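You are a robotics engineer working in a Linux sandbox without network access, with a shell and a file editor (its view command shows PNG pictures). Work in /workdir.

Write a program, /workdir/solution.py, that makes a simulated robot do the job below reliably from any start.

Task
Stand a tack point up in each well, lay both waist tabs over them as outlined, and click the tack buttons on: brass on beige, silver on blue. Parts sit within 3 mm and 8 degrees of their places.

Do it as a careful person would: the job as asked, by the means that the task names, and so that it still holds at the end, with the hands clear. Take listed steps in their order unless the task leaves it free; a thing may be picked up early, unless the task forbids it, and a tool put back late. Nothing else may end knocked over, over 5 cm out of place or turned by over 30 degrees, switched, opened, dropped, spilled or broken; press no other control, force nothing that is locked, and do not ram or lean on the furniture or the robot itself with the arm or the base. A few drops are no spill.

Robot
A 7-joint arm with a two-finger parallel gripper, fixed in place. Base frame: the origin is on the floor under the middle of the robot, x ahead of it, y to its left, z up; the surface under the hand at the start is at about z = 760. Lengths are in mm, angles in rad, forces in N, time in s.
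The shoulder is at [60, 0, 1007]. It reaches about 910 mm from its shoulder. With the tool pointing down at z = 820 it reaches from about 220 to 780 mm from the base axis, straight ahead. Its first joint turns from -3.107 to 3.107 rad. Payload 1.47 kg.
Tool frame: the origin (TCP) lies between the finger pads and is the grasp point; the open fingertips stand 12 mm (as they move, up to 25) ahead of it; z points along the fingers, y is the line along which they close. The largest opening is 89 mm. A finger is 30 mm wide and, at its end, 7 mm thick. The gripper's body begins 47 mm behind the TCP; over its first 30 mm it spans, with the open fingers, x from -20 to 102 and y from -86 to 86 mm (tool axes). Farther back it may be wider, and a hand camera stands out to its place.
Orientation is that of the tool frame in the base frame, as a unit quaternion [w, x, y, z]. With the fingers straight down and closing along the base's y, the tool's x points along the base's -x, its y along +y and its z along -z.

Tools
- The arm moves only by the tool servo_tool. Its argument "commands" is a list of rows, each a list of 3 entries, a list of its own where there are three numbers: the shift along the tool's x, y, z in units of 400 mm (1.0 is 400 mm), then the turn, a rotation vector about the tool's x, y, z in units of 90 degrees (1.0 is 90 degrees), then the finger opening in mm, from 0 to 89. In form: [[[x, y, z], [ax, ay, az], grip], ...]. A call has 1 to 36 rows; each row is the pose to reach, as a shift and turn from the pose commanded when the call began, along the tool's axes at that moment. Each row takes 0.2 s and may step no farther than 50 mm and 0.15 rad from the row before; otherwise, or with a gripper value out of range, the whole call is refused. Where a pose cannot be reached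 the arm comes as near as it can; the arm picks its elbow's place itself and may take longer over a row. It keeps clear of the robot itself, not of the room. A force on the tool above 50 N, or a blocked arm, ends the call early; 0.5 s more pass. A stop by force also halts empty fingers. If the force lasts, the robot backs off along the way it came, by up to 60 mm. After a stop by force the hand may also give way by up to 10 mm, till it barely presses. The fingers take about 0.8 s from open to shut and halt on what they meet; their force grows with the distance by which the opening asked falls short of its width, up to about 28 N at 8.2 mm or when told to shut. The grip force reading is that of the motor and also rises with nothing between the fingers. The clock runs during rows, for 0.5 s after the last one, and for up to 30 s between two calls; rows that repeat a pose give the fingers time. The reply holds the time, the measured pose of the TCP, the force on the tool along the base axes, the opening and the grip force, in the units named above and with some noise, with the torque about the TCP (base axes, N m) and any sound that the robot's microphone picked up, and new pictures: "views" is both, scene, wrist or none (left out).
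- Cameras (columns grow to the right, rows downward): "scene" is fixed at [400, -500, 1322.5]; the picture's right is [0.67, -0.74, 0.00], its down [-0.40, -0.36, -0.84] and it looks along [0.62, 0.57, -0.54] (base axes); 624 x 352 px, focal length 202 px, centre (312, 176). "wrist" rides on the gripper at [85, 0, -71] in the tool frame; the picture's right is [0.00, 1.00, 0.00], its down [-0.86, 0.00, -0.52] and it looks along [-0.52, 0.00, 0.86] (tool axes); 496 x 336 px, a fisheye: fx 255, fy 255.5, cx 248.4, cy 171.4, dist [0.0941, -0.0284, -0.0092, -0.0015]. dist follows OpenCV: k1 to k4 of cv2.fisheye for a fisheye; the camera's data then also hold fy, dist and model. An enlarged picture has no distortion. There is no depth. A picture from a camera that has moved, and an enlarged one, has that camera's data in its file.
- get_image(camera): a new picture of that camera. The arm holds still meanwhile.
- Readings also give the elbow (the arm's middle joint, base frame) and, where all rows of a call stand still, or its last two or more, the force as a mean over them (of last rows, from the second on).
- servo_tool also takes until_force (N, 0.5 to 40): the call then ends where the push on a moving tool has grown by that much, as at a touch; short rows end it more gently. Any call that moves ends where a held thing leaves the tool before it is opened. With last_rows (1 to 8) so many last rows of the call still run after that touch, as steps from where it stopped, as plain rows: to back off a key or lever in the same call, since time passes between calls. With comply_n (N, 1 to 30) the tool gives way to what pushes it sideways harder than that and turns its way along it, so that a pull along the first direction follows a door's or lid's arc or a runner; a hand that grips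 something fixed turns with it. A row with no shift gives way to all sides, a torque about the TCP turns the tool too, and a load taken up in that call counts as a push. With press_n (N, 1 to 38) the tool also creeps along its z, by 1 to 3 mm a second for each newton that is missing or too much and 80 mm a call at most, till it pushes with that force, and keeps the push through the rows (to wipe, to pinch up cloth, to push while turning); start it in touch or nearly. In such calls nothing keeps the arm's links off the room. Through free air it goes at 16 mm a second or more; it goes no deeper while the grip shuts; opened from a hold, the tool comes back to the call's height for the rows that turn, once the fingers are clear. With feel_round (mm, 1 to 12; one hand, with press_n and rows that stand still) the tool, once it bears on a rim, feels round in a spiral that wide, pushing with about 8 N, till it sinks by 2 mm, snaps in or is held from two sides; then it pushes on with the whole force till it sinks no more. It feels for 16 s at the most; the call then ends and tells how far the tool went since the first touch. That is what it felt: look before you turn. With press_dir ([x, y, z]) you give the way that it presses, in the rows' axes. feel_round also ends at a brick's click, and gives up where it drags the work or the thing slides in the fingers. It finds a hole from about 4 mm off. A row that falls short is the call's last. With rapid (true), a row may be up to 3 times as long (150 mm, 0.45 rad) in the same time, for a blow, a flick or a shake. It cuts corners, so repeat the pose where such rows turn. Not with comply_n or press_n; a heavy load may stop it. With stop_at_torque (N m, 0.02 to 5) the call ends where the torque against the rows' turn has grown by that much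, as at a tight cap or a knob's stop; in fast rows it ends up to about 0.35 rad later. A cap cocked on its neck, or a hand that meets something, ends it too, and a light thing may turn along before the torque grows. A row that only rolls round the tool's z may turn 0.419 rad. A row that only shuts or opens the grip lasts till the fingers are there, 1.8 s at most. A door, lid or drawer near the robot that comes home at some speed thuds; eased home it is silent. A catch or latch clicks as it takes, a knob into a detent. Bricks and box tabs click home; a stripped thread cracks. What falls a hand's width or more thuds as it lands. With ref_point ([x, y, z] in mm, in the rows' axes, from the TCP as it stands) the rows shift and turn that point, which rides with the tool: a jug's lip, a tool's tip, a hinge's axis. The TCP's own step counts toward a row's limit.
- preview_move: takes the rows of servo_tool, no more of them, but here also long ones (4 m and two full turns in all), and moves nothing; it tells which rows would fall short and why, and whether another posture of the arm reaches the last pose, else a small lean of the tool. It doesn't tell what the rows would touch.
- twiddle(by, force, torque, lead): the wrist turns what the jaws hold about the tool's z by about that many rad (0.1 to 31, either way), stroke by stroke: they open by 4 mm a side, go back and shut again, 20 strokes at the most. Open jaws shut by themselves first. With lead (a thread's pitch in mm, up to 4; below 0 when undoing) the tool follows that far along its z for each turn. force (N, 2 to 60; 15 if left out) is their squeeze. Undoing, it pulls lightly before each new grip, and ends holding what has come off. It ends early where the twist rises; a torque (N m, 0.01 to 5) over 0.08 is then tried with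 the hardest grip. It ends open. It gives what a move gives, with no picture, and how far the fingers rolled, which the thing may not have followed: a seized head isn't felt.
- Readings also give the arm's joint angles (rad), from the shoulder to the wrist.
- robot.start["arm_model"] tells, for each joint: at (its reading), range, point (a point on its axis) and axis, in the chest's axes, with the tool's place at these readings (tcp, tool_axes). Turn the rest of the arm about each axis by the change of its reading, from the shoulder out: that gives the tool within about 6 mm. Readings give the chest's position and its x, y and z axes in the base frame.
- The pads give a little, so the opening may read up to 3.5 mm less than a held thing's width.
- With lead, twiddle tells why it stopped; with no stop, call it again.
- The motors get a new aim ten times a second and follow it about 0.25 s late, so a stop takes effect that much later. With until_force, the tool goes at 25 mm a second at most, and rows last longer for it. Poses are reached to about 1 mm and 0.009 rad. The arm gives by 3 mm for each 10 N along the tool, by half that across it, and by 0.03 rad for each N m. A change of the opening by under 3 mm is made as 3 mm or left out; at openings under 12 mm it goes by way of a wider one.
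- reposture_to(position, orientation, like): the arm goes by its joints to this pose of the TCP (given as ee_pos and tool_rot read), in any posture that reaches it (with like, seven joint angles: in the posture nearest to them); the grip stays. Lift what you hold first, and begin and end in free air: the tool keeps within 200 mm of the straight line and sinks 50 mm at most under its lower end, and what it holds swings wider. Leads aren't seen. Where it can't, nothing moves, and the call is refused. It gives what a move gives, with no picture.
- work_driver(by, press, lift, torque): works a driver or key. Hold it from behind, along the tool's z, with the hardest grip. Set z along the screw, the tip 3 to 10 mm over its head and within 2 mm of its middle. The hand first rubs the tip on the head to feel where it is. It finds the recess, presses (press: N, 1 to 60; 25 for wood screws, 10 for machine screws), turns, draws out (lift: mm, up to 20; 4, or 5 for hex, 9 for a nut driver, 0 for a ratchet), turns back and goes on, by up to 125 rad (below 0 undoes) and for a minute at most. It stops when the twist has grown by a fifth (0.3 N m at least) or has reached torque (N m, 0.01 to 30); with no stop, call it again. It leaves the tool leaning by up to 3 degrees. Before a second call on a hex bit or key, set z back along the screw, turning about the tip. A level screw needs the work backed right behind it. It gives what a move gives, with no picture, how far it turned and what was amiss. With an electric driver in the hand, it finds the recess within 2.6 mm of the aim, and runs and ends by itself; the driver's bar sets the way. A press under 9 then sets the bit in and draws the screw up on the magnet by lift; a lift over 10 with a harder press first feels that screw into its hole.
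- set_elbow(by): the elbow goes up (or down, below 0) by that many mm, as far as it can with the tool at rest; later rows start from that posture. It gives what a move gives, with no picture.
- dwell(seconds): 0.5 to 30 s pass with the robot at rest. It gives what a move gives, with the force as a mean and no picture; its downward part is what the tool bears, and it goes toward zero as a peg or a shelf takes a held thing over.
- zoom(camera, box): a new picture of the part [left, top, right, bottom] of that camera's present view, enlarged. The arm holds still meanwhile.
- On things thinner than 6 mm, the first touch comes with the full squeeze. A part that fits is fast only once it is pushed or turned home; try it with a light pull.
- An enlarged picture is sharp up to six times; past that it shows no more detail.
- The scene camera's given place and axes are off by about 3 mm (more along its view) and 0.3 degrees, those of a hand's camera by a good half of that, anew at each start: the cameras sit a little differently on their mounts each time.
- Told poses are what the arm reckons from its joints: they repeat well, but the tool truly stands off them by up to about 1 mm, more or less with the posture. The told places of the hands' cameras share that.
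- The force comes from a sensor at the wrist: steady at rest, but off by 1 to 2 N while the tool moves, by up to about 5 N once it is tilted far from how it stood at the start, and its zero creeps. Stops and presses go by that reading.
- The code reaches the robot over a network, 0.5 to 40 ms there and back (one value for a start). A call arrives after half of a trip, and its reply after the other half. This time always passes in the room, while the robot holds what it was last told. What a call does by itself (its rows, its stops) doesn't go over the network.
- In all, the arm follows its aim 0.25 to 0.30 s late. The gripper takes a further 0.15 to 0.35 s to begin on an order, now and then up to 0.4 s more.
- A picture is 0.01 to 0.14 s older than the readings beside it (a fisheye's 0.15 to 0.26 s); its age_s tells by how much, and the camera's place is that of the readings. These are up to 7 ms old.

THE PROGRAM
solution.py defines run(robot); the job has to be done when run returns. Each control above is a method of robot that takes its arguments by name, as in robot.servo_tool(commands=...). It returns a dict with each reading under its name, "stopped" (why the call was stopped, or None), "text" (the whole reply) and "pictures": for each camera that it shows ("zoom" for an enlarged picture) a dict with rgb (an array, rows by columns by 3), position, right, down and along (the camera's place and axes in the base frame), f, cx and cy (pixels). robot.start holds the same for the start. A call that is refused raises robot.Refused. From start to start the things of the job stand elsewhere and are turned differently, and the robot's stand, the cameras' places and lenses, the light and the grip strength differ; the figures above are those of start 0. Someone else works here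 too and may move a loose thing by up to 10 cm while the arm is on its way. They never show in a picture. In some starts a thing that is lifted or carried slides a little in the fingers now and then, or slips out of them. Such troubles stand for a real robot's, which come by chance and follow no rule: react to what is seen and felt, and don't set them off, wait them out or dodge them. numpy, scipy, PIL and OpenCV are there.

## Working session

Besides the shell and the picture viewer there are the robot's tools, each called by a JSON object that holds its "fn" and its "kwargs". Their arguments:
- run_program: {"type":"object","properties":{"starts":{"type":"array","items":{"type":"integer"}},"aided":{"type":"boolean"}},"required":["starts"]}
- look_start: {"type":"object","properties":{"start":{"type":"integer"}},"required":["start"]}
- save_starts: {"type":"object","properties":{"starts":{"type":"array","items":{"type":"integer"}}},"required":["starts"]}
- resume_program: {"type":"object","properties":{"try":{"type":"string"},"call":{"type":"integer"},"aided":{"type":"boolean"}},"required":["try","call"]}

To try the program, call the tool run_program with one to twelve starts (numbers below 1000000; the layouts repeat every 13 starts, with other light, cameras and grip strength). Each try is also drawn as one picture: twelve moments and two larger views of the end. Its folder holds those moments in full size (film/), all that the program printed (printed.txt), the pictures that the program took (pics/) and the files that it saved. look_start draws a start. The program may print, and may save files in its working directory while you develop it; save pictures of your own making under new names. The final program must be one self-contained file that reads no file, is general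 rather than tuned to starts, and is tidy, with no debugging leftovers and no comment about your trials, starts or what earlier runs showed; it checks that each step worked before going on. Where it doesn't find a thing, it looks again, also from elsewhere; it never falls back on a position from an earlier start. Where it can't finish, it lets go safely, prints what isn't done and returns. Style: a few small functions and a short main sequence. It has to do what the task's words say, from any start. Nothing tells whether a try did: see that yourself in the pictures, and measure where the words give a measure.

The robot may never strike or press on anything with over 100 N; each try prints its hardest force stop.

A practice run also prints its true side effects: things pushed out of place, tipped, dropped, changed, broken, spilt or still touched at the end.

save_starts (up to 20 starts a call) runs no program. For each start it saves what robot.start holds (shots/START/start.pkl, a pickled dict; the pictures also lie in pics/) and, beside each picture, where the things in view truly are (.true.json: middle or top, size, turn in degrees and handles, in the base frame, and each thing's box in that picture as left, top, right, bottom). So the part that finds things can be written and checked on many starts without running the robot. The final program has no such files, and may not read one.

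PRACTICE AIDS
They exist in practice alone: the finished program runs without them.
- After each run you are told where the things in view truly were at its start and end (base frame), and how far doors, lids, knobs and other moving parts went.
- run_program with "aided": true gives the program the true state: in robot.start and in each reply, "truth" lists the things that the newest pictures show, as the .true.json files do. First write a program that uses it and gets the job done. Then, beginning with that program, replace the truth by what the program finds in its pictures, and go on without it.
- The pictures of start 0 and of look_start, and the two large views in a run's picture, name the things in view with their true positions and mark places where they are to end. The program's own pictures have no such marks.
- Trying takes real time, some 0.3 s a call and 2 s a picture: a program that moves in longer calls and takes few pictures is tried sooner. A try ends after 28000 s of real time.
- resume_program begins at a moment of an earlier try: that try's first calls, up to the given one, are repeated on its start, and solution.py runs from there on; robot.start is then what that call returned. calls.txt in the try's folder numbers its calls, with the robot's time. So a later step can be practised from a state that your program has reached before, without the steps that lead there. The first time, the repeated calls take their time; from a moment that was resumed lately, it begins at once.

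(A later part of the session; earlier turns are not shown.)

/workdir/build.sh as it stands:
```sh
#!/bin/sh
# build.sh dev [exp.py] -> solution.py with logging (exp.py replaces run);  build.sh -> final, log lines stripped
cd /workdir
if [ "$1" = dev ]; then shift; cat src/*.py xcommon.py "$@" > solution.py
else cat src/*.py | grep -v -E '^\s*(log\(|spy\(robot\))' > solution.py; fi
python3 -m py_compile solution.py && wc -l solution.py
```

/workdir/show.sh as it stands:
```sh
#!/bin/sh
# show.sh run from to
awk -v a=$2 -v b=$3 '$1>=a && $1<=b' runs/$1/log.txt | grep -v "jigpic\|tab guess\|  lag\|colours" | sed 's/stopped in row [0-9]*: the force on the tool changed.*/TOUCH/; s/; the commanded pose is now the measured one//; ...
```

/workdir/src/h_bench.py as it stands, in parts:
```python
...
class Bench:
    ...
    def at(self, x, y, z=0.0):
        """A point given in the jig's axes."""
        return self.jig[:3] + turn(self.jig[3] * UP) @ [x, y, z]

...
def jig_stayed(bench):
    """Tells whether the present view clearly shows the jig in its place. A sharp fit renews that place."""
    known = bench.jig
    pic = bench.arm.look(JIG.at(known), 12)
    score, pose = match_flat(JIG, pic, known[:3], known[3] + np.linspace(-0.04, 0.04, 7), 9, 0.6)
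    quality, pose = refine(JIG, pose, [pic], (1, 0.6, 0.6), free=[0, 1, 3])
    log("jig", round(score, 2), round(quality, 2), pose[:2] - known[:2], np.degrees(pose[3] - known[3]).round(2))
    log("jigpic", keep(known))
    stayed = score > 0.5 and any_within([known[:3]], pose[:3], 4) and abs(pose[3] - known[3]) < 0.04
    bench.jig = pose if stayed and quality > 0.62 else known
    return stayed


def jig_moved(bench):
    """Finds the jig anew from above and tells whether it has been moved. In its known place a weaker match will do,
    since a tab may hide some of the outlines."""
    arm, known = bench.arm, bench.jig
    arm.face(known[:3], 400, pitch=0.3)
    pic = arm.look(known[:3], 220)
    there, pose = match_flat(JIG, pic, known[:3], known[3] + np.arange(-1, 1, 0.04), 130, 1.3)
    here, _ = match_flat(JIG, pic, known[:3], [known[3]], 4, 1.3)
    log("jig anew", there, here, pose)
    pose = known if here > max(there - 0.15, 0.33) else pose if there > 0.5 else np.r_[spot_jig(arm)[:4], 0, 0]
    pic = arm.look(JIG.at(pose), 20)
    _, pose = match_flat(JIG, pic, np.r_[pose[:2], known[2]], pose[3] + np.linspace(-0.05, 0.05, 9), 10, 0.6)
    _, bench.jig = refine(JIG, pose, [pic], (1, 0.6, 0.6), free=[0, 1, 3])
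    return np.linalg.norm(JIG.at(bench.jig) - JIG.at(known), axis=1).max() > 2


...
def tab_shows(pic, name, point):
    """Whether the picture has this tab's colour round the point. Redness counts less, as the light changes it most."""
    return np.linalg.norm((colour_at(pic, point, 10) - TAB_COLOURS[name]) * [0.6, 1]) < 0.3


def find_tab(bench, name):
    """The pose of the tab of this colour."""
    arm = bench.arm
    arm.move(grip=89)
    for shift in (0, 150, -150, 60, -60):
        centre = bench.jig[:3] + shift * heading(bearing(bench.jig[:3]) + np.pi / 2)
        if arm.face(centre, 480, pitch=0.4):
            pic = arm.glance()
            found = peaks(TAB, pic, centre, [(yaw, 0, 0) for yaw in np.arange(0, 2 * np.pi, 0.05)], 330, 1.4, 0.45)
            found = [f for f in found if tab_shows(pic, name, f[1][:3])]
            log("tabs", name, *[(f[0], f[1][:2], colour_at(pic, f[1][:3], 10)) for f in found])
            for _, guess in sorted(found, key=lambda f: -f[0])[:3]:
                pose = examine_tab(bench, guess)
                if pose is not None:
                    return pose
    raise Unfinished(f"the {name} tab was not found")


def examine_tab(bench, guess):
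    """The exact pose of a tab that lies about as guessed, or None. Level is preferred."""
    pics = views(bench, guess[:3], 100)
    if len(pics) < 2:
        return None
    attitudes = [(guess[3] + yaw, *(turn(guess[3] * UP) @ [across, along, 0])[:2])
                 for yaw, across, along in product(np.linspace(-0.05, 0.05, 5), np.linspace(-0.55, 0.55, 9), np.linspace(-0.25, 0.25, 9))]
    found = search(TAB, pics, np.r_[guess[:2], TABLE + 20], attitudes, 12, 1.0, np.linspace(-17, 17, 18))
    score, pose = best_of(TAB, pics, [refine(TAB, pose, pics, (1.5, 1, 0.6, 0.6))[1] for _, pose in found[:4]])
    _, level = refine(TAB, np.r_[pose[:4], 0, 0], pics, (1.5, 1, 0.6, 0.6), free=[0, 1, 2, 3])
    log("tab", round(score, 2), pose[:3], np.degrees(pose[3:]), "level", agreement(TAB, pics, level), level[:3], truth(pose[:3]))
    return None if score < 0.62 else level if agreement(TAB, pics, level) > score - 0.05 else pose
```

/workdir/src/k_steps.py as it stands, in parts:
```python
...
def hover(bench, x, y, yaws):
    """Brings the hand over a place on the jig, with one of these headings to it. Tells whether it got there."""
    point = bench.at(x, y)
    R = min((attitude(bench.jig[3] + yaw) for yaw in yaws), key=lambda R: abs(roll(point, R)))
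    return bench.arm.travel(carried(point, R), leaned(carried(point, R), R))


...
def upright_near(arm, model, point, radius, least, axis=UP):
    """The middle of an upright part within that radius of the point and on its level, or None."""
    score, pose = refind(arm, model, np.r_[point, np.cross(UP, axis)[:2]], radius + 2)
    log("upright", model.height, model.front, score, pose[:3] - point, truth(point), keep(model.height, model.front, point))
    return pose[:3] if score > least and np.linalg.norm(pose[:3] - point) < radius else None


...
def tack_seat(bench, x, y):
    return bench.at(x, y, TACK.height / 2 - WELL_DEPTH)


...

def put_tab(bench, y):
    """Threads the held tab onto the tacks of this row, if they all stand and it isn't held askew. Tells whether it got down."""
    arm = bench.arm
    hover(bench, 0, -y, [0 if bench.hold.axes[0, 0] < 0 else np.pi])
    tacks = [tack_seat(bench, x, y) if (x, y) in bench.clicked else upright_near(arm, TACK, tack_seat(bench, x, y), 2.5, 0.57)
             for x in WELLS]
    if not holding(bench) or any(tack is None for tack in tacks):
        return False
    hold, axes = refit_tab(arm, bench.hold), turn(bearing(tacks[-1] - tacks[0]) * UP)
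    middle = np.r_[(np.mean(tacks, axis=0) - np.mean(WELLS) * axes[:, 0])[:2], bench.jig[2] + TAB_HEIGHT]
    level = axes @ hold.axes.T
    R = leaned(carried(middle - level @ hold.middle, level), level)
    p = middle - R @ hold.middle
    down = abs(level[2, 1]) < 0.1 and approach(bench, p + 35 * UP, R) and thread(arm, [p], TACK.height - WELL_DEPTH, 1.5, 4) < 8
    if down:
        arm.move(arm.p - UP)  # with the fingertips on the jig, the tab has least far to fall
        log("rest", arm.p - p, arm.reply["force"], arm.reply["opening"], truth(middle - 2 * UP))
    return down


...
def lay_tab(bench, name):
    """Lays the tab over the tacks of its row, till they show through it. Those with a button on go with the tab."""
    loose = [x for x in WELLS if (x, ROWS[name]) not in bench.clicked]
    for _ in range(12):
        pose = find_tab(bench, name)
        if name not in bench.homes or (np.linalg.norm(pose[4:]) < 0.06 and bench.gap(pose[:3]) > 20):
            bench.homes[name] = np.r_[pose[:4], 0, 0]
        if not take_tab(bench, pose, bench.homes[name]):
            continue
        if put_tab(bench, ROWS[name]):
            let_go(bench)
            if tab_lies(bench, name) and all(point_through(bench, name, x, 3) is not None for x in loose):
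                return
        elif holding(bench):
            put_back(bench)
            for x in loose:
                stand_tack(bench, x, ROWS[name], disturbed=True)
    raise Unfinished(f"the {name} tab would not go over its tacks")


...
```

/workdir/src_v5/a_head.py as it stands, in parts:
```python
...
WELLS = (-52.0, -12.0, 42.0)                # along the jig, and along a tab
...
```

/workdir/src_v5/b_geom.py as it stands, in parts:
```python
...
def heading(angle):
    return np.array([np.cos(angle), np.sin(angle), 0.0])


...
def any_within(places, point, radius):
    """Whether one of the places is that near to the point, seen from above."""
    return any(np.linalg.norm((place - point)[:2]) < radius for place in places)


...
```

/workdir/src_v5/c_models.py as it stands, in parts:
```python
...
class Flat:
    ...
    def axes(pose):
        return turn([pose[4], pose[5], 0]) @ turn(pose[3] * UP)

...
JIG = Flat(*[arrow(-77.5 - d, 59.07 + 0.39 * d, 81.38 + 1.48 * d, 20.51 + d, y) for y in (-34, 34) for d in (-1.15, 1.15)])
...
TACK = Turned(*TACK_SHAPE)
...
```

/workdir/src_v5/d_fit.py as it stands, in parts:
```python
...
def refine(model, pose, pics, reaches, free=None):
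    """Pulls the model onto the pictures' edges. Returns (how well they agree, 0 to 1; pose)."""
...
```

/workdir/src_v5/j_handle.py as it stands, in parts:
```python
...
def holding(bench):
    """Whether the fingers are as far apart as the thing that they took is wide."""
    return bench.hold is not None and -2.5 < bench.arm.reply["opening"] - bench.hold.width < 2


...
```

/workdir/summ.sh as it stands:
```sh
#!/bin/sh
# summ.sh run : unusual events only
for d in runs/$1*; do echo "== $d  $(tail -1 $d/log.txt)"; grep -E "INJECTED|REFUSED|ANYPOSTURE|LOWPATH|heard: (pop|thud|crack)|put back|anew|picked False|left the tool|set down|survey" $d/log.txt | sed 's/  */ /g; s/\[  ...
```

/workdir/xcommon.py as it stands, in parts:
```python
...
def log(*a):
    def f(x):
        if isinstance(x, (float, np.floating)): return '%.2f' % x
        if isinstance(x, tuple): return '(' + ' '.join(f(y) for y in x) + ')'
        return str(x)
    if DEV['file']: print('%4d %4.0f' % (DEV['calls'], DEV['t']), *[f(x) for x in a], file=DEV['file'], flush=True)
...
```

```bash
cd /workdir; python3 - <<'E'
import glob,numpy as np
np.set_printoptions(suppress=True,precision=2,linewidth=200)
for f in sorted(glob.glob('runs/03[4-9]*/log.txt')+glob.glob('runs/04[08]*/log.txt')):
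    step='';R=[]
    for l in open(f):
        if '=====' in l: step=l
        w=l.split()
        if len(w)>5 and w[2]=='jig' and w[3]!='anew':
            d=np.array(l.split('[')[1].split(']')[0].split(),float); R.append([float(w[3]),float(w[4]),np.hypot(*d),'button' in step])
    R=np.array(R)
    if len(R)<20: continue
    a=R[R[:,3]==0]; b=R[R[:,3]==1]
    print(f[5:-8],'bare q %.2f..%.2f'%(a[:,1].min(),a[:,1].max()),'laid q %.2f..%.2f'%(b[:,1].min(),b[:,1].max()),'far:',' '.join('%.2f/%.1f'%(q,d) for s,q,d,_ in R if d>1.2)[:110])
E
```

```text
034_start64 bare q 0.28..0.83 laid q 0.44..0.69 far: 0.28/1.4 0.48/2.9 0.63/2.9
034_start65 bare q 0.51..0.84 laid q 0.30..0.76 far: 0.30/4.0 0.45/2.6 0.57/2.8
034_start68 bare q 0.45..0.84 laid q 0.34..0.72 far: 0.34/2.5 0.35/1.2
034_start73 bare q 0.50..0.79 laid q 0.45..0.72 far: 0.45/2.7 0.62/2.0
035_start66 bare q 0.67..0.82 laid q 0.48..0.72 far: 
035_start67 bare q 0.63..0.69 laid q 0.45..0.65 far: 0.45/1.5 0.45/2.6 0.46/2.5
035_start69 bare q 0.64..0.73 laid q 0.36..0.67 far: 
035_start70 bare q 0.53..0.83 laid q 0.33..0.74 far: 0.53/7.2 0.42/1.3 0.34/1.6 0.33/1.7 0.33/1.6
035_start71 bare q 0.67..0.76 laid q 0.34..0.70 far: 0.44/2.6 0.34/1.3
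035_start72 bare q 0.26..0.73 laid q 0.30..0.66 far: 0.71/1.4 0.47/2.7 0.30/2.2
036_start82 bare q 0.69..0.81 laid q 0.35..0.73 far: 0.35/1.9 0.47/3.1
036_start83 bare q 0.71..0.82 laid q 0.35..0.73 far: 0.36/2.3 0.35/1.8
036_start86 bare q 0.69..0.83 laid q 0.47..0.75 far: 0.47/2.4
038_start8 bare q 0.70..0.83 laid q 0.32..0.74 far: 0.32/2.4 0.46/2.5
040_start74 bare q 0.65..0.74 laid q 0.24..0.68 far: 0.30/2.4 0.43/2.1 0.44/2.2 0.30/1.8 0.25/1.2 0.24/1.9 0.45/2.1 0.44/2.3
040_start75 bare q 0.63..0.75 laid q 0.53..0.71 far: 
040_start76 bare q 0.67..0.83 laid q 0.34..0.75 far: 0.38/1.6 0.38/1.7 0.35/2.2 0.34/2.1
040_start99 bare q 0.67..0.77 laid q 0.46..0.68 far: 0.49/2.2 0.46/2.4 0.48/2.3
048_start77 bare q 0.64..0.83 laid q 0.37..0.68 far: 
048_start78 bare q 0.68..0.75 laid q 0.48..0.70 far: 
048_start79 bare q 0.67..0.79 laid q 0.30..0.71 far: 0.30/1.9
048_start80 bare q 0.67..0.79 laid q 0.31..0.72 far: 0.47/2.2 0.46/2.3 0.36/2.2 0.49/2.4
048_start81 bare q 0.53..0.64 laid q 0.34..0.63 far: 0.34/3.1 0.36/2.8 0.38/2.9
```

```bash
cd /workdir; python3 - <<'E'
def sub(f,*pairs):
    s=open(f).read()
    for a,b in pairs:
        assert s.count(a)==1,a
        s=s.replace(a,b)
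    open(f,'w').write(s)
sub('src/h_bench.py',
('''    """Tells whether the present view clearly shows the jig in its place. A sharp fit renews that place."""''',
 '''    """Tells whether the present view clearly shows the jig in its place. A sharp fit renews that place,
    but only a little once there are tabs, whose edges pass for the outlines."""'''),
('''    bench.jig = pose if stayed and quality > 0.62 else known
''','''    if stayed and quality > 0.5 and (not bench.homes or any_within([known[:3]], pose[:3], 1.5)):
        bench.jig = pose
'''),
('''    _, bench.jig = refine(JIG, pose, [pic], (1, 0.6, 0.6), free=[0, 1, 3])
    return np.linalg.norm(JIG.at(bench.jig) - JIG.at(known), axis=1).max() > 2
''','''    _, pose = refine(JIG, pose, [pic], (1, 0.6, 0.6), free=[0, 1, 3])
    moved = np.linalg.norm(JIG.at(pose) - JIG.at(known), axis=1).max() > 3.5
    bench.jig = pose if moved else known
    return moved
'''),
('''def find_tab(bench, name):
    """The pose of the tab of this colour."""
''','''def find_tab(bench, name, buttons):
    """The pose of the tab of this colour. The buttons that it has on hide some of its edges."""
'''),
("if tab_shows(pic, name, f[1][:3])]","if tab_shows(pic, name, f[1][:3] + 15 * heading(f[1][3]))]"),
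("pose = examine_tab(bench, guess)","pose = examine_tab(bench, guess, 0.62 - 0.035 * buttons)"),
("def examine_tab(bench, guess):","def examine_tab(bench, guess, least):"),
("return None if score < 0.62 else","return None if score < least else"),
("330, 1.4, 0.45)","330, 1.4, 0.4)"))
sub('src/k_steps.py',
("pose = find_tab(bench, name)","pose = find_tab(bench, name, len(WELLS) - len(loose))"),
('''def put_tab(bench, y):
    """Threads the held tab onto the tacks of this row, if they all stand and it isn't held askew. Tells whether it got down."""
    arm = bench.arm
    hover(bench, 0, -y, [0 if bench.hold.axes[0, 0] < 0 else np.pi])
    tacks = [tack_seat(bench, x, y) if (x, y) in bench.clicked else upright_near(arm, TACK, tack_seat(bench, x, y), 2.5, 0.57)
             for x in WELLS]
    if not holding(bench) or any(tack is None for tack in tacks):
        return False
''','''def row_of_tacks(bench, y):
    """The middles of this row's tacks, if all the loose ones stand in line, or None. For the others, their seats."""
    seats = np.array([tack_seat(bench, x, y) for x in WELLS])
    loose = [(x, y) not in bench.clicked for x in WELLS]
    tacks = [upright_near(bench.arm, TACK, seat, 4, 0.57) for seat in seats[loose]]
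    if any(tack is None for tack in tacks):
        return None
    if len(tacks) < len(WELLS):
        return seats + (np.mean(tacks - seats[loose], axis=0) if tacks else 0)
    offsets = tacks - seats
    return tacks if np.linalg.norm(offsets - offsets.mean(0), axis=1).max() < 1.5 else None


def put_tab(bench, y):
    """Threads the held tab onto the tacks of this row, if they all stand and it isn't held askew. Tells whether it got down."""
    arm = bench.arm
    hover(bench, 0, -y, [0 if bench.hold.axes[0, 0] < 0 else np.pi])
    tacks = row_of_tacks(bench, y)
    if not holding(bench) or tacks is None:
        return False
'''))
E
sed -i "s/^INJECT = .*/INJECT = {'silver button 1': ('blue', (30, 18), 0.2, 6), 'silver button 3': ('blue', (-35, 10), -0.15, 6), 'the last check of brass button 1': ('beige', (-30, -15), 0.1, 6)}/" exp24.py; ./build.sh dev exp24.py
```

```text
1448 solution.py
```

{"fn": "resume_program", "kwargs": {"try": "048_start81", "call": 666}}

```text
start 81: the program ran to its end; ended at 1826 s after 504 calls; force stops 0; side effects: none; picture: runs/052_start81/film.png
truly, at the start (base frame, mm): button jig middle [407.0, 404.0, 766.0], turned -50.0 degrees; beige waist tab middle [291.0, 479.0, 774.0], turned 46.0 degrees; copper tack middle [529.0, 341.0, 773.0], turned -11.0 degrees; blue waist tab middle [239.0, 528.0, 774.0], turned 46.0 degrees; copper tack middle [329.0, 287.0, 767.0], turned -29.0 degrees; brass tack button middle [572.0, 381.0, 765.0], turned -117.0 degrees; brass tack button middle [619.0, 329.0, 765.0], turned -166.0 degrees; brass tack button middle [380.0, 242.0, 765.0], turned -111.0 degrees; silver tack button middle [620.0, 222.0, 765.0], turned 126.0 degrees; silver tack button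 middle [412.0, 172.0, 765.0], turned -134.0 degrees; silver tack button middle [533.0, 419.0, 765.0], turned 124.0 degrees; green button board middle [520.0, 259.0, 763.0], turned -45.0 degrees
truly, at the end (base frame, mm): button jig middle [407.0, 404.0, 766.0], turned -50.0 degrees; beige waist tab middle [382.0, 381.0, 777.0], turned -50.0 degrees; blue waist tab middle [434.0, 424.0, 775.0], turned -50.0 degrees; brass tack button middle [373.0, 392.0, 785.0], turned 152.0 degrees; brass tack button middle [408.0, 350.0, 784.0], turned 52.0 degrees; brass tack button middle [348.0, 422.0, 786.0], turned -108.0 degrees; silver tack button middle [426.0, 435.0, 783.0], turned 26.0 degrees; silver tack button middle [400.0, 466.0, 783.0], turned 174.0 degrees; silver tack button middle [460.0, 393.0, 783.0], turned 35.0 degrees; green button board middle [520.0, 259.0, 763.0], turned -45.0 degrees; denim patch middle [456.0, 552.0, 763.0], its own corners [[403.0, 537.0, 761.0], [467.0, 508.0, 761.0], [507.0, 566.0, 761.0], [445.0, 595.0, 761.0]], 100% lying open; twill facing strip middle [562.0, 530.0, 763.0], its own corners [[463.0, 488.0, 761.0], [502.0, 446.0, 761.0], [656.0, 575.0, 766.0], [619.0, 616.0, 761.0]], 100% lying open; pencil middle [651.0, 369.0, 764.0], turned -51.0 degrees; tab rest middle [263.0, 501.0, 766.0], turned -44.0 degrees; empty bobbin middle [514.0, 634.0, 770.0], turned -45.0 degrees; black bobbin middle [549.0, 625.0, 770.0], turned -45.0 degrees
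truly, parts that move: spares drawer slides from 0 (shut) to 110 (open) mm: 0 at the start, 0 to 0 on the way, 0 at the end; sliders drawer slides from 0 (shut) to 110 (open) mm: 0 at the start, 0 to 0 on the way, 0 at the end; thimbles drawer slides from 0 (shut) to 110 (open) mm: 0 at the start, 0 to 0 on the way, 0 at the end
```

```bash
cd /workdir; ./build.sh dev
```

```text
1414 solution.py
```

{"fn": "run_program", "kwargs": {"starts": [84,85,87,88,89,94]}}

```text
start 84: the program ran to its end; ended at 1261 s after 838 calls; force stops 0; side effects: none; picture: runs/053_start84/film.png
truly, at the start (base frame, mm): button jig middle [441.0, 437.0, 766.0], turned -43.0 degrees; beige waist tab middle [335.0, 540.0, 774.0], turned 43.0 degrees; copper tack middle [407.0, 327.0, 767.0], turned 134.0 degrees; copper tack middle [392.0, 293.0, 767.0], turned 167.0 degrees; copper tack middle [432.0, 308.0, 767.0], turned -49.0 degrees; blue waist tab middle [285.0, 593.0, 774.0], turned 43.0 degrees; copper tack middle [427.0, 250.0, 767.0], turned -33.0 degrees; copper tack middle [569.0, 171.0, 767.0], turned -119.0 degrees; copper tack middle [515.0, 298.0, 773.0], turned -46.0 degrees; brass tack button middle [717.0, 358.0, 769.0], turned 132.0 degrees; brass tack button middle [554.0, 276.0, 771.0], turned -91.0 degrees; brass tack button middle [627.0, 465.0, 765.0], turned -133.0 degrees; silver tack button middle [347.0, 377.0, 765.0], turned -27.0 degrees; silver tack button middle [482.0, 170.0, 765.0], turned 143.0 degrees; silver tack button middle [593.0, 199.0, 765.0], turned -68.0 degrees; green button board middle [556.0, 294.0, 763.0], turned -45.0 degrees
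truly, at the end (base frame, mm): button jig middle [441.0, 437.0, 766.0], turned -43.0 degrees; beige waist tab middle [417.0, 410.0, 775.0], turned -44.0 degrees; blue waist tab middle [464.0, 459.0, 775.0], turned -44.0 degrees; brass tack button middle [447.0, 383.0, 783.0], turned -146.0 degrees; brass tack button middle [408.0, 420.0, 783.0], turned -144.0 degrees; brass tack button middle [379.0, 447.0, 783.0], turned -167.0 degrees; silver tack button middle [426.0, 497.0, 783.0], turned -99.0 degrees; silver tack button middle [495.0, 432.0, 783.0], turned 89.0 degrees; silver tack button middle [455.0, 469.0, 783.0], turned -153.0 degrees; green button board middle [556.0, 294.0, 763.0], turned -45.0 degrees; denim patch middle [492.0, 587.0, 763.0], its own corners [[439.0, 572.0, 761.0], [503.0, 544.0, 761.0], [542.0, 601.0, 761.0], [480.0, 630.0, 761.0]], 100% lying open; twill facing strip middle [598.0, 565.0, 763.0], its own corners [[499.0, 523.0, 761.0], [537.0, 481.0, 761.0], [692.0, 610.0, 766.0], [654.0, 652.0, 761.0]], 100% lying open; tab rest middle [307.0, 564.0, 766.0], turned -47.0 degrees; pencil middle [720.0, 372.0, 764.0], turned -44.0 degrees; empty bobbin middle [549.0, 670.0, 770.0], turned -45.0 degrees; black bobbin middle [585.0, 660.0, 770.0], turned -45.0 degrees
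truly, parts that move: spares drawer slides from 0 (shut) to 110 (open) mm: 0 at the start, 0 to 0 on the way, 0 at the end; sliders drawer slides from 0 (shut) to 110 (open) mm: 0 at the start, 0 to 0 on the way, 0 at the end; pins drawer slides from 0 (shut) to 110 (open) mm: 0 at the start, 0 to 0 on the way, 0 at the end

start 85: the program ran to its end; ended at 2471 s after 1520 calls; force stops 0; side effects: none; picture: runs/053_start85/film.png
truly, at the start (base frame, mm): button jig middle [346.0, 495.0, 766.0], turned -54.0 degrees; beige waist tab middle [262.0, 616.0, 774.0], turned 41.0 degrees; copper tack middle [180.0, 536.0, 767.0], turned -15.0 degrees; blue waist tab middle [214.0, 671.0, 774.0], turned 41.0 degrees; brass tack button middle [526.0, 540.0, 765.0], turned 162.0 degrees; brass tack button middle [415.0, 292.0, 768.0], turned -78.0 degrees; brass tack button middle [503.0, 447.0, 771.0], turned -165.0 degrees; silver tack button middle [240.0, 449.0, 765.0], turned -22.0 degrees; silver tack button middle [653.0, 386.0, 765.0], turned 154.0 degrees; silver tack button middle [494.0, 228.0, 765.0], turned -154.0 degrees; tab rest middle [235.0, 641.0, 766.0], turned -49.0 degrees
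truly, at the end (base frame, mm): button jig middle [346.0, 495.0, 766.0], turned -54.0 degrees; beige waist tab middle [319.0, 472.0, 775.0], turned -54.0 degrees; blue waist tab middle [374.0, 511.0, 775.0], turned -54.0 degrees; brass tack button middle [288.0, 516.0, 783.0], turned 36.0 degrees; brass tack button middle [342.0, 440.0, 783.0], turned -32.0 degrees; brass tack button middle [311.0, 484.0, 783.0], turned 121.0 degrees; silver tack button middle [398.0, 480.0, 783.0], turned -145.0 degrees; silver tack button middle [343.0, 556.0, 783.0], turned 37.0 degrees; silver tack button middle [366.0, 524.0, 783.0], turned 122.0 degrees; green button board middle [486.0, 367.0, 763.0], turned -45.0 degrees; denim patch middle [421.0, 658.0, 763.0], its own corners [[368.0, 643.0, 761.0], [432.0, 615.0, 761.0], [471.0, 672.0, 761.0], [409.0, 701.0, 761.0]], 100% lying open; twill facing strip middle [527.0, 636.0, 763.0], its own corners [[428.0, 594.0, 761.0], [466.0, 552.0, 761.0], [621.0, 681.0, 766.0], [583.0, 723.0, 761.0]], 100% lying open; pencil middle [623.0, 472.0, 764.0], turned -48.0 degrees; tab rest middle [235.0, 641.0, 766.0], turned -49.0 degrees; empty bobbin middle [478.0, 741.0, 770.0], turned -45.0 degrees; bobbin dish middle [495.0, 736.0, 769.0], turned -45.0 degrees
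truly, parts that move: spares drawer slides from 0 (shut) to 110 (open) mm: 0 at the start, 0 to 0 on the way, 0 at the end

start 87: the program ran to its end; ended at 1407 s after 908 calls; force stops 0; side effects: none; picture: runs/053_start87/film.png
truly, at the start (base frame, mm): button jig middle [297.0, 510.0, 766.0], turned -45.0 degrees; beige waist tab middle [205.0, 621.0, 774.0], turned 51.0 degrees; copper tack middle [451.0, 557.0, 767.0], turned 169.0 degrees; copper tack middle [338.0, 343.0, 773.0], turned 53.0 degrees; copper tack middle [419.0, 475.0, 770.0], turned -123.0 degrees; blue waist tab middle [150.0, 667.0, 774.0], turned 51.0 degrees; copper tack middle [545.0, 443.0, 764.0], turned 147.0 degrees; copper tack middle [507.0, 327.0, 767.0], turned -44.0 degrees; copper tack middle [439.0, 256.0, 767.0], turned 21.0 degrees; brass tack button middle [192.0, 430.0, 765.0], turned -169.0 degrees; brass tack button middle [413.0, 541.0, 765.0], turned -168.0 degrees; brass tack button middle [470.0, 394.0, 771.0], turned -121.0 degrees; silver tack button middle [393.0, 225.0, 765.0], turned 146.0 degrees; silver tack button middle [353.0, 382.0, 771.0], turned 43.0 degrees; silver tack button middle [229.0, 398.0, 765.0], turned -8.0 degrees; mending basket middle [795.0, 103.0, 1015.0], turned -45.0 degrees
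truly, at the end (base frame, mm): button jig middle [298.0, 510.0, 766.0], turned -45.0 degrees; beige waist tab middle [274.0, 483.0, 775.0], turned -45.0 degrees; blue waist tab middle [322.0, 531.0, 775.0], turned -45.0 degrees; brass tack button middle [265.0, 494.0, 783.0], turned 117.0 degrees; brass tack button middle [303.0, 456.0, 783.0], turned 107.0 degrees; brass tack button middle [236.0, 522.0, 783.0], turned 152.0 degrees; silver tack button middle [313.0, 542.0, 783.0], turned 89.0 degrees; silver tack button middle [285.0, 570.0, 783.0], turned -43.0 degrees; silver tack button middle [351.0, 504.0, 783.0], turned -84.0 degrees; green button board middle [420.0, 377.0, 763.0], turned -45.0 degrees; denim patch middle [350.0, 658.0, 763.0], its own corners [[297.0, 643.0, 761.0], [361.0, 614.0, 761.0], [401.0, 672.0, 761.0], [339.0, 701.0, 761.0]], 100% lying open; twill facing strip middle [456.0, 636.0, 763.0], its own corners [[357.0, 594.0, 761.0], [396.0, 552.0, 761.0], [550.0, 681.0, 766.0], [513.0, 723.0, 761.0]], 100% lying open; pencil middle [544.0, 474.0, 764.0], turned -51.0 degrees; tab rest middle [175.0, 641.0, 766.0], turned -39.0 degrees; empty bobbin middle [408.0, 741.0, 770.0], turned -45.0 degrees; black bobbin middle [443.0, 731.0, 770.0], turned -45.0 degrees
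truly, parts that move: sliders drawer slides from 0 (shut) to 110 (open) mm: 0 at the start, 0 to 0 on the way, 0 at the end; spares drawer slides from 0 (shut) to 110 (open) mm: 0 at the start, 0 to 0 on the way, 0 at the end; thimbles drawer slides from 0 (shut) to 110 (open) mm: 0 at the start, 0 to 0 on the way, 0 at the end

start 88: the program ran to its end; ended at 1102 s after 741 calls; force stops 0; side effects: none; picture: runs/053_start88/film.png
truly, at the start (base frame, mm): button jig middle [405.0, 431.0, 766.0], turned -47.0 degrees; beige waist tab middle [285.0, 496.0, 774.0], turned 45.0 degrees; copper tack middle [270.0, 372.0, 767.0], turned -171.0 degrees; copper tack middle [351.0, 264.0, 767.0], turned -111.0 degrees; copper tack middle [395.0, 285.0, 767.0], turned -77.0 degrees; blue waist tab middle [234.0, 547.0, 774.0], turned 45.0 degrees; brass tack button middle [568.0, 439.0, 765.0], turned -42.0 degrees; brass tack button middle [457.0, 149.0, 765.0], turned -48.0 degrees; brass tack button middle [304.0, 390.0, 765.0], turned -129.0 degrees; silver tack button middle [372.0, 327.0, 765.0], turned 167.0 degrees; silver tack button middle [477.0, 268.0, 771.0], turned -157.0 degrees; silver tack button middle [614.0, 215.0, 765.0], turned 158.0 degrees; green button board middle [520.0, 259.0, 763.0], turned -45.0 degrees
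truly, at the end (base frame, mm): button jig middle [405.0, 431.0, 766.0], turned -47.0 degrees; beige waist tab middle [380.0, 406.0, 775.0], turned -46.0 degrees; blue waist tab middle [430.0, 451.0, 775.0], turned -47.0 degrees; brass tack button middle [408.0, 377.0, 783.0], turned -135.0 degrees; brass tack button middle [344.0, 445.0, 783.0], turned -104.0 degrees; brass tack button middle [371.0, 416.0, 783.0], turned 175.0 degrees; silver tack button middle [421.0, 462.0, 783.0], turned 141.0 degrees; silver tack button middle [393.0, 492.0, 783.0], turned 115.0 degrees; silver tack button middle [458.0, 423.0, 783.0], turned 72.0 degrees; denim patch middle [456.0, 552.0, 763.0], its own corners [[403.0, 537.0, 761.0], [467.0, 508.0, 761.0], [507.0, 566.0, 761.0], [445.0, 595.0, 761.0]], 100% lying open; twill facing strip middle [562.0, 530.0, 763.0], its own corners [[463.0, 488.0, 761.0], [502.0, 446.0, 761.0], [656.0, 575.0, 766.0], [619.0, 616.0, 761.0]], 100% lying open; green button board middle [520.0, 259.0, 763.0], turned -45.0 degrees; pencil middle [650.0, 368.0, 764.0], turned -51.0 degrees; empty bobbin middle [514.0, 634.0, 770.0], turned -45.0 degrees; black bobbin middle [549.0, 625.0, 770.0], turned -45.0 degrees; bobbin dish middle [530.0, 630.0, 769.0], turned -45.0 degrees
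truly, parts that move: sliders drawer slides from 0 (shut) to 110 (open) mm: 0 at the start, 0 to 0 on the way, 0 at the end; spares drawer slides from 0 (shut) to 110 (open) mm: 0 at the start, 0 to 0 on the way, 0 at the end; pins drawer slides from 0 (shut) to 110 (open) mm: 0 at the start, 0 to 0 on the way, 0 at the end

start 89: the program ran to its end; ended at 2079 s after 1309 calls; force stops 0; side effects: none; picture: runs/053_start89/film.png
truly, at the start (base frame, mm): button jig middle [198.0, 473.0, 766.0], turned -3.0 degrees; beige waist tab middle [53.0, 449.0, 774.0], turned 98.0 degrees; copper tack middle [315.0, 472.0, 770.0], turned -107.0 degrees; copper tack middle [262.0, 348.0, 767.0], turned 59.0 degrees; copper tack middle [488.0, 328.0, 767.0], turned -141.0 degrees; blue waist tab middle [-18.0, 438.0, 774.0], turned 98.0 degrees; copper tack middle [474.0, 563.0, 767.0], turned 18.0 degrees; copper tack middle [486.0, 401.0, 767.0], turned 5.0 degrees; brass tack button middle [318.0, 597.0, 765.0], turned -99.0 degrees; brass tack button middle [480.0, 519.0, 765.0], turned 146.0 degrees; brass tack button middle [345.0, 362.0, 771.0], turned 153.0 degrees; silver tack button middle [364.0, 604.0, 769.0], turned 3.0 degrees; silver tack button middle [182.0, 347.0, 765.0], turned 56.0 degrees; silver tack button middle [328.0, 556.0, 769.0], turned -3.0 degrees; tab rest middle [18.0, 440.0, 766.0], turned 8.0 degrees; denim patch middle [133.0, 613.0, 763.0], its own corners [[106.0, 565.0, 761.0], [171.0, 590.0, 761.0], [158.0, 659.0, 761.0], [94.0, 635.0, 761.0]], 100% lying open
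truly, at the end (base frame, mm): button jig middle [198.0, 473.0, 766.0], turned -3.0 degrees; beige waist tab middle [197.0, 437.0, 775.0], turned -3.0 degrees; blue waist tab middle [201.0, 505.0, 775.0], turned -3.0 degrees; brass tack button middle [145.0, 441.0, 783.0], turned 57.0 degrees; brass tack button middle [238.0, 436.0, 783.0], turned 53.0 degrees; brass tack button middle [185.0, 439.0, 783.0], turned 70.0 degrees; silver tack button middle [188.0, 507.0, 783.0], turned -57.0 degrees; silver tack button middle [148.0, 509.0, 783.0], turned 127.0 degrees; silver tack button middle [242.0, 504.0, 783.0], turned 87.0 degrees; green button board middle [385.0, 451.0, 763.0], turned 0.0 degrees; denim patch middle [133.0, 613.0, 763.0], its own corners [[106.0, 565.0, 761.0], [171.0, 590.0, 761.0], [158.0, 659.0, 761.0], [94.0, 635.0, 761.0]], 100% lying open; twill facing strip middle [223.0, 672.0, 763.0], its own corners [[183.0, 573.0, 761.0], [240.0, 570.0, 761.0], [258.0, 770.0, 766.0], [202.0, 773.0, 761.0]], 100% lying open; pencil middle [427.0, 612.0, 764.0], turned 0.0 degrees; tab rest middle [19.0, 439.0, 766.0], turned 8.0 degrees; empty bobbin middle [115.0, 712.0, 770.0], turned 0.0 degrees; black bobbin middle [147.0, 730.0, 770.0], turned 0.0 degrees

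start 94: the program ran to its end; ended at 1714 s after 1037 calls; force stops 0; side effects: none; picture: runs/053_start94/film.png
truly, at the start (base frame, mm): button jig middle [407.0, 404.0, 766.0], turned -50.0 degrees; beige waist tab middle [291.0, 479.0, 774.0], turned 46.0 degrees; copper tack middle [571.0, 164.0, 767.0], turned -116.0 degrees; copper tack middle [529.0, 341.0, 773.0], turned -11.0 degrees; blue waist tab middle [239.0, 528.0, 774.0], turned 46.0 degrees; copper tack middle [329.0, 287.0, 767.0], turned -29.0 degrees; brass tack button middle [572.0, 381.0, 765.0], turned -117.0 degrees; brass tack button middle [619.0, 329.0, 765.0], turned -166.0 degrees; brass tack button middle [380.0, 242.0, 765.0], turned -111.0 degrees; silver tack button middle [620.0, 222.0, 765.0], turned 126.0 degrees; silver tack button middle [412.0, 172.0, 765.0], turned -134.0 degrees; silver tack button middle [533.0, 419.0, 765.0], turned 124.0 degrees; green button board middle [520.0, 259.0, 763.0], turned -45.0 degrees; tab rest middle [263.0, 501.0, 766.0], turned -44.0 degrees; denim patch middle [456.0, 552.0, 763.0], its own corners [[403.0, 537.0, 761.0], [467.0, 508.0, 761.0], [507.0, 566.0, 761.0], [445.0, 595.0, 761.0]], 100% lying open; pencil middle [649.0, 366.0, 764.0], turned -51.0 degrees
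truly, at the end (base frame, mm): button jig middle [383.0, 365.0, 766.0], turned -50.0 degrees; beige waist tab middle [357.0, 341.0, 775.0], turned -50.0 degrees; blue waist tab middle [409.0, 384.0, 775.0], turned -50.0 degrees; brass tack button middle [349.0, 352.0, 783.0], turned 137.0 degrees; brass tack button middle [384.0, 311.0, 783.0], turned 53.0 degrees; brass tack button middle [323.0, 383.0, 783.0], turned -93.0 degrees; silver tack button middle [376.0, 427.0, 783.0], turned 26.0 degrees; silver tack button middle [436.0, 354.0, 783.0], turned -179.0 degrees; silver tack button middle [401.0, 396.0, 783.0], turned 42.0 degrees; green button board middle [520.0, 259.0, 763.0], turned -45.0 degrees; denim patch middle [456.0, 552.0, 763.0], its own corners [[403.0, 537.0, 761.0], [467.0, 508.0, 761.0], [507.0, 566.0, 761.0], [445.0, 595.0, 761.0]], 100% lying open; pencil middle [651.0, 368.0, 764.0], turned -51.0 degrees; twill facing strip middle [562.0, 530.0, 763.0], its own corners [[463.0, 488.0, 761.0], [502.0, 446.0, 761.0], [656.0, 575.0, 766.0], [619.0, 616.0, 761.0]], 100% lying open; tab rest middle [263.0, 501.0, 766.0], turned -44.0 degrees; lint roller middle [700.0, 417.0, 786.0], turned -37.0 degrees; empty bobbin middle [514.0, 634.0, 770.0], turned -45.0 degrees
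```

```bash
cd /workdir; cp -r src src_v6; ./summ.sh 053; for s in 85 89; do grep "=====" runs/053_start$s/log.txt | grep -v last | awk '{printf "%s(%s) ", $1,$2}'; echo; done; grep -h "well amiss" runs/053*/log.txt
```

```text
== runs/053_start84   837 1261 end
   survey:  69
   REFUSED:  366
   set:  442 608
== runs/053_start85  1518 2471 end
   put:  169 1250
   picked:  132 282 965 993
   survey:  72 594 1350
   slip:  281 1241
   jig:  1247
   REFUSED:  457 457
   ANYPOSTURE:  458
   set:  215 314 472 662 1023 1058 1380 1413 1446
== runs/053_start87   906 1407 end
   picked:  161
   survey:  69
   slip:  160
   REFUSED:  332 332
   ANYPOSTURE:  333
   set:  135 272 347
== runs/053_start88   741 1102 end
   survey:  69
== runs/053_start89  1289 2080 end
   put:  1113
   survey:  72 1032 1219
   LOWPATH:  1165 1168
   REFUSED:  966 967 967 967 967 967 1163 1164 1164 1164 1164 1164 1164 1164 1164 1164 1164 1164 1164 1164
   ANYPOSTURE:  1165
   set:  155 333 406 897 1082
== runs/053_start94  1035 1714 end
   picked:  590 684
   survey:  78
   slip:  589 684
   jig:  32
   REFUSED:  235 662
   set:  241 375 622 655 715 749
27(46) 254(392) 352(567) 396(634) 436(693) 510(827) 700(1141) 747(1210) 794(1282) 848(1366) 901(1446) 1106(1774) 1159(1862) 1211(1948) 
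27(45) 195(300) 243(380) 371(590) 446(712) 486(768) 535(848) 582(915) 629(988) 683(1074) 734(1149) 787(1236) 839(1310) 945(1498) 
```

```bash
cd /workdir; ./show.sh 053_start89 945 1290 | grep -vE " jig 0|covered|REFUSED" | cut -c1-135 | head -90
```

```text
 945 1498 ===== silver button 3
 949 1501 upright 11 -inf 0.10 [-4.87 -0.86 0. ] #108
 951 1501 upright 8 -inf 0.90 [-0.79 -0.59 0. ] #110
 951 1501 well ready
 951 1501 try silver button 0.36 [348.44 243.94]
 962 1515 identify 0.10 0.09 tack [353.46 255.38 781.7 ] 0.12 [0.15 0.11] 
 962 1515 identify 0.12 0.11 tack [347.03 220.79 762.07] 122.67 [0.15 0.12] 
 962 1515 try silver button 0.35 [190.15 295.49]
 973 1538 identify 0.23 0.23 silver button [191.08 297.2 766.74] 94.17 [0.12 0.11] 
 973 1538 identify 0.23 0.23 silver button [191.08 297.2 766.74] 94.17 [0.12 0.11] 
 973 1538 try silver button 0.35 [300.55 676.73]
 983 1559 identify 0.20 0.26 silver button [298.42 674.95 789.47] 3.21 [0.21 0.07] 
 983 1559 identify 0.20 0.26 silver button [298.42 674.95 789.47] 3.21 [0.21 0.07] 
 983 1559 try silver button 0.32 [163.02 728.02]
 993 1579 identify 0.27 0.30 silver button [150.95 731.46 766.78] 15.30 [0.52 0.27] 
 993 1579 identify 0.30 0.38 silver button [149.22 730.52 769.48] 167.87 [0.51 0.27] 
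1032 1650 survey 357
1032 1650 try silver button 0.89 [145.8 501.88]
1042 1670 identify 0.52 0.79 silver button [149.68 510.74 784.73] 0.49 [0.27 0.11] 
1042 1670 try silver button 0.84 [187.52 499.82]
1052 1685 identify 0.51 0.78 silver button [189.68 508.63 784.98] 0.82 [0.3 0.12] 
1052 1685 try silver button 0.42 [329.88 554.97]
1062 1700 identify 0.31 0.59 silver button [329.24 556.25 770.12] 89.50 [0.21 0.08] 
1063 1700 grasp 3.45 3.18 w 18.90 pitch 15.50 rel 68.18 left 36.82 roll -0.39 [-12.69 -0. 20.95]
1066 1706 spot [60.5 532.09 760. ] 45.10
1072 1719 near 0.72 [0.22 0.57 0. ] 
1074 1724 lower [0.07 -0.07 -0.14] 
1075 1725 shut 18.40 [-0.1, -0.8, 0.0]
1077 1729 picked True 18.40
1082 1743 lower [-0.21 0.27 4.08] TOUCH
1082 1743 set down [-0.21 0.27 4.08] roll -0.18 18.40 
1095 1762 identify 0.52 0.84 silver button [62.52 528.12 765.6 ] 0.57 [0.27 0.12] 
1096 1762 grasp 0.13 0.00 w 18.90 pitch 0.00 rel 0.00 left 0.00 roll 0.34 [0. 0. 23.15]
1102 1775 near 0.83 [-0.15 0.66 0. ] 
1104 1780 lower [0.33 0.33 -0.57] 
1105 1782 shut 18.40 [0.5, -0.3, -0.2]
1107 1785 picked True 18.00
1111 1788 upright 8 -inf 0.90 [-0.54 -0.87 0. ] #112
1113 1788 upright 11 -inf 0.59 [1.81 2.67 0. ] #114
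1113 1788 put back [62.7 529.1 788.6]
1119 1800 lower [-0.2 0.5 3.2] TOUCH
1126 1808 upright 11 -inf 0.09 [-4.55 -0.83 0. ] #116
1128 1808 upright 8 -inf 0.89 [-0.67 -0.64 0. ] #118
1139 1822 identify 0.24 0.22 tack [242.34 511.98 775.28] 74.41 [-0.35 -0.3 ] 
1139 1822 identify 0.22 0.29 silver button [264.97 502.14 780.33] 58.53 [-0.16 -0.23] 
1139 1822 well ready
1139 1822 try silver button 0.39 [335.44 256.46]
1149 1842 identify 0.12 0.11 tack [336.55 263.36 770.83] 1.52 [0.15 0.1 ] 
1149 1842 identify 0.12 0.11 tack [336.55 263.36 770.83] 1.52 [0.15 0.1 ] 
1149 1842 try silver button 0.35 [139.36 710.58]
1159 1862 identify 0.21 0.23 silver button [138.46 711.09 764.67] 1.16 [0.32 0.21] 
1159 1862 identify 0.28 0.39 silver button [148.4 729.39 770.96] 166.58 [0.55 0.29] 
1159 1862 try silver button 0.31 [150.48 261.27]
1165 1876 ANYPOSTURE [0.37 1.1 2.18 2.42 -1.14 2.12 1.51]
1165 1876 LOWPATH 792 1015 944 [1.19 -0.43 0.04 2.25 0.01 1.27 -0.01] [0.37 1.1 2.18 2.42 -1.14 2.12 1.51]
1168 1881 LOWPATH 780 944 987 [0.37 1.1 2.18 2.42 -1.14 2.12 1.51] [1.23 -0.98 0.01 2.75 0.01 1.03 -0.01]
1170 1885 identify 0.16 0.15 tack [143.14 270.77 777.31] 91.46 [0.37 0.16] 
1170 1885 identify 0.16 0.11 tack [175.79 263.14 775.35] 78.25 [0.27 0.11] 
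1170 1885 try silver button 0.30 [328.53 568.82]
1180 1906 identify 0.13 0.10 tack [337.34 556.61 766.49] 105.63 [0.66 0.26] 
1180 1906 identify 0.28 0.28 silver button [333.48 541.59 766.92] 93.93 [-0.29 0.25] 
1219 1980 survey 450
1219 1980 try silver button 0.82 [63.57 527.1 ]
1229 2002 identify 0.49 0.79 silver button [62.73 528.37 765.45] 1.71 [0.31 0.14] 
1230 2002 grasp 0.11 0.00 w 18.90 pitch 0.00 rel 0.00 left 0.00 roll 0.34 [0. 0. 23.15]
1236 2014 near 0.80 [0.24 0.52 0. ] 
1238 2019 lower [0.13 -0.09 0.01] 
1239 2021 shut 18.00 [0.1, 0.0, -0.4]
1241 2024 picked True 18.00
1245 2027 upright 8 -inf 0.89 [-0.6 -0.59 0. ] #120
1247 2027 upright 11 -inf 0.70 [1.08 -0.48 0. ] #122
1247 2027 in hand [0.04 -0.15 23.16] [-0.38 0.96 23.16] [0.04 0.96 22.71]
1249 2034 lower [0.64 1.26 1.48] TOUCH
1256 2041 upright 11 -inf 0.86 [-0.21 -0.07 0. ] #124
1256 2041 well on
1259 2048 lower [0.47 0.13 1.38] TOUCH
1260 2051 press 15 [-0.3, -2.1, 13.9] [1.37 1.03 0.28] 0 None
1261 2054 heard: snap
1261 2054 press 22 [-0.6, -1.5, 22.0] [1.17 0.83 -0.52] 1 None
1264 2060 ===== the last check of brass button 1
1268 2063 upright 11 -inf 0.89 [0.46 -0.42 0. ] #126
1268 2063 well on
1268 2063 ===== the last check of brass button 2
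1272 2065 upright 11 -inf 0.89 [0.28 -0.29 0. ] #128
1272 2065 well on
1272 2065 ===== the last check of brass button 3
1276 2068 upright 11 -inf 0.88 [-0.06 -0.16 0. ] #130
1276 2068 well on
1276 2068 ===== the last check of silver button 1
1280 2071 upright 11 -inf 0.85 [0.41 -0.38 0. ] #132
```

```bash
cd /workdir; ./show.sh 053_start85 1230 1500 | grep -vE " jig 0|covered|REFUSED|near|shut|spot" | cut -c1-135 | head -50; echo; ./show.sh 053_start85 120 175 | grep -vE " jig 0|covered|REFUSED|spot" | cut -c1-135 | head -40
```

```text
1237 1981 lower [0.3 -0.49 0.32] 
1240 1986 picked True 18.90
1241 1988 stopped reposture_to the held thing left the tool [2.1, -0.5, 0.7]
1247 1995 jig anew 0.82 0.82 [345.82 495.84 774.65 5.34 0. 0. ]
1250 1998 put back [239.3 449.9 790.7]
1257 2005 upright 11 -inf 0.11 [3.21 -4. 0. ] #120
1259 2005 upright 8 -inf 0.86 [-0.48 -0.62 0. ] #122
1271 2022 identify 0.25 0.24 tack [405.85 484.96 778.75] 105.41 [-0.49 -0.33] 
1271 2022 identify 0.21 0.23 silver button [409.71 462.72 781.2 ] 58.50 [-0.28 -0.28] 
1271 2022 well ready
1271 2022 try silver button 0.39 [390.48 495.73]
1281 2043 identify 0.25 0.16 tack [395.89 500. 778.31] 104.51 [-0.5 -0.34] 
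1281 2043 identify 0.37 0.53 silver button [365.73 523.93 778.38] 4.36 [0.24 0.12] 
1281 2043 identify 0.47 0.72 silver button [365.56 525.42 783.42] 1.49 [0.27 0.13] 
1281 2043 try silver button 0.38 [581.87 592.86]
1291 2066 identify 0.19 0.19 silver button [582.83 588.96 784.43] 1.63 [0.15 0.05] 
1291 2066 identify 0.20 0.22 silver button [581.41 586.8 790.78] 1.60 [0.15 0.05] 
1291 2066 try silver button 0.35 [515.03 432.26]
1301 2087 identify 0.04 0.08 silver button [527.08 444.13 766.79] 1.25 [-0.48 0.22] 
1301 2087 identify 0.20 0.14 tack [526.44 454.68 762.77] 100.04 [-0.46 0.22] 
1301 2087 try silver button 0.35 [376.71 509.68]
1311 2109 identify 0.36 0.41 silver button [365.33 521.93 778.11] 26.45 [0.18 0.09] 
1311 2109 identify 0.43 0.74 silver button [364.7 525.35 783.97] 0.43 [0.22 0.11] 
1350 2179 survey 390
1350 2179 try silver button 0.85 [241.19 496.4 ]
1360 2201 identify 0.37 0.67 silver button [241.38 496.43 765.25] 179.66 [0.28 0.16] 
1361 2201 grasp 5.44 4.81 w 18.90 pitch 34.83 rel -12.03 left 132.97 roll -2.32 [-11.34 -0.01 21.9 ]
1372 2226 lower [0.71 -0.03 0.15] 
1375 2231 picked True 18.30
1380 2249 lower [0.36 0.09 1.9 ] TOUCH
1380 2249 set down [0.36 0.09 1.9 ] roll 1.65 18.30 
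1393 2267 identify 0.41 0.80 silver button [177.68 522.83 765.49] 179.14 [0.18 0.09] 
1394 2267 grasp 4.72 4.64 w 18.90 pitch 50.66 rel -12.03 left 117.97 roll -0.87 [-11.6 -0.02 21.87]
1405 2292 lower [-0.44 0.66 -0.11] 
1408 2298 picked True 18.30
1413 2313 lower [-0.46 0.29 1.47] TOUCH
1413 2313 set down [-0.46 0.29 1.47] roll -0.47 18.30 
1426 2330 identify 0.33 0.83 silver button [219.44 474.55 766.14] 179.43 [0.28 0.15] 
1427 2330 grasp 4.71 4.43 w 18.90 pitch 64.47 rel -12.03 left 102.97 roll -0.99 [-11.4 0.01 21.61]
1438 2356 lower [0.15 -0.45 -0.04] 
1441 2361 picked True 18.90
1446 2377 lower [-0. -0.01 0.95] TOUCH
1446 2377 set down [-0. -0.01 0.95] roll 0.28 18.90 
1459 2394 identify 0.50 0.80 silver button [192.58 531.78 764.74] 0.67 [0.23 0.12] 
1460 2394 grasp 0.16 0.00 w 18.90 pitch 0.00 rel 0.00 left 0.00 roll 2.20 [0. 0. 23.15]
1468 2413 lower [0.3 -0.01 0.13] 
1471 2418 picked True 18.00
1475 2422 upright 8 -inf 0.87 [-0.57 -0.53 0. ] #124
1477 2422 upright 11 -inf 0.79 [0.29 1.82 0. ] #126
1477 2422 in hand [-0.2 0.12 23.28] [1.1 -1.19 23.28] [-0.2 -1.17 24.72]

 128 186 near 0.88 [-0.74 0.59 0. ] 
 130 191 lower [0.05 0.19 2.82] TOUCH
 132 194 picked False 17.70
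 142 207 identify 0.77 0.47 tack [287.99 517.53 778. ] 15.40 [1.34 0.56] 
 142 207 try tack 0.75 [181.28 537.7 ]
 152 221 identify 0.71 0.31 tack [180.64 536.77 767.22] 2.79 [1.37 0.64] 
 153 221 grasp 0.12 0.00 w 4.00 pitch 0.00 rel 0.00 left 0.00 roll 1.72 [11. 0. 23.1]
 159 236 near 0.84 [-1.01 0.5 0. ] 
 161 241 lower [0. 0.16 0.35] 
 162 243 shut 3.90 [-0.1, -0.1, 0.4]
 164 246 picked True 3.90
 168 250 upright 15 2.50 0.93 [-0.08 1.59 0. ] #8
 168 250 in hand [11.1 0.16 23.43] [11.96 -1.18 23.43] [11.1 -1.16 24.53]
 169 252 stopped servo_tool TOUCH
 169 252 put back [169.3 541.2 792.9]
```

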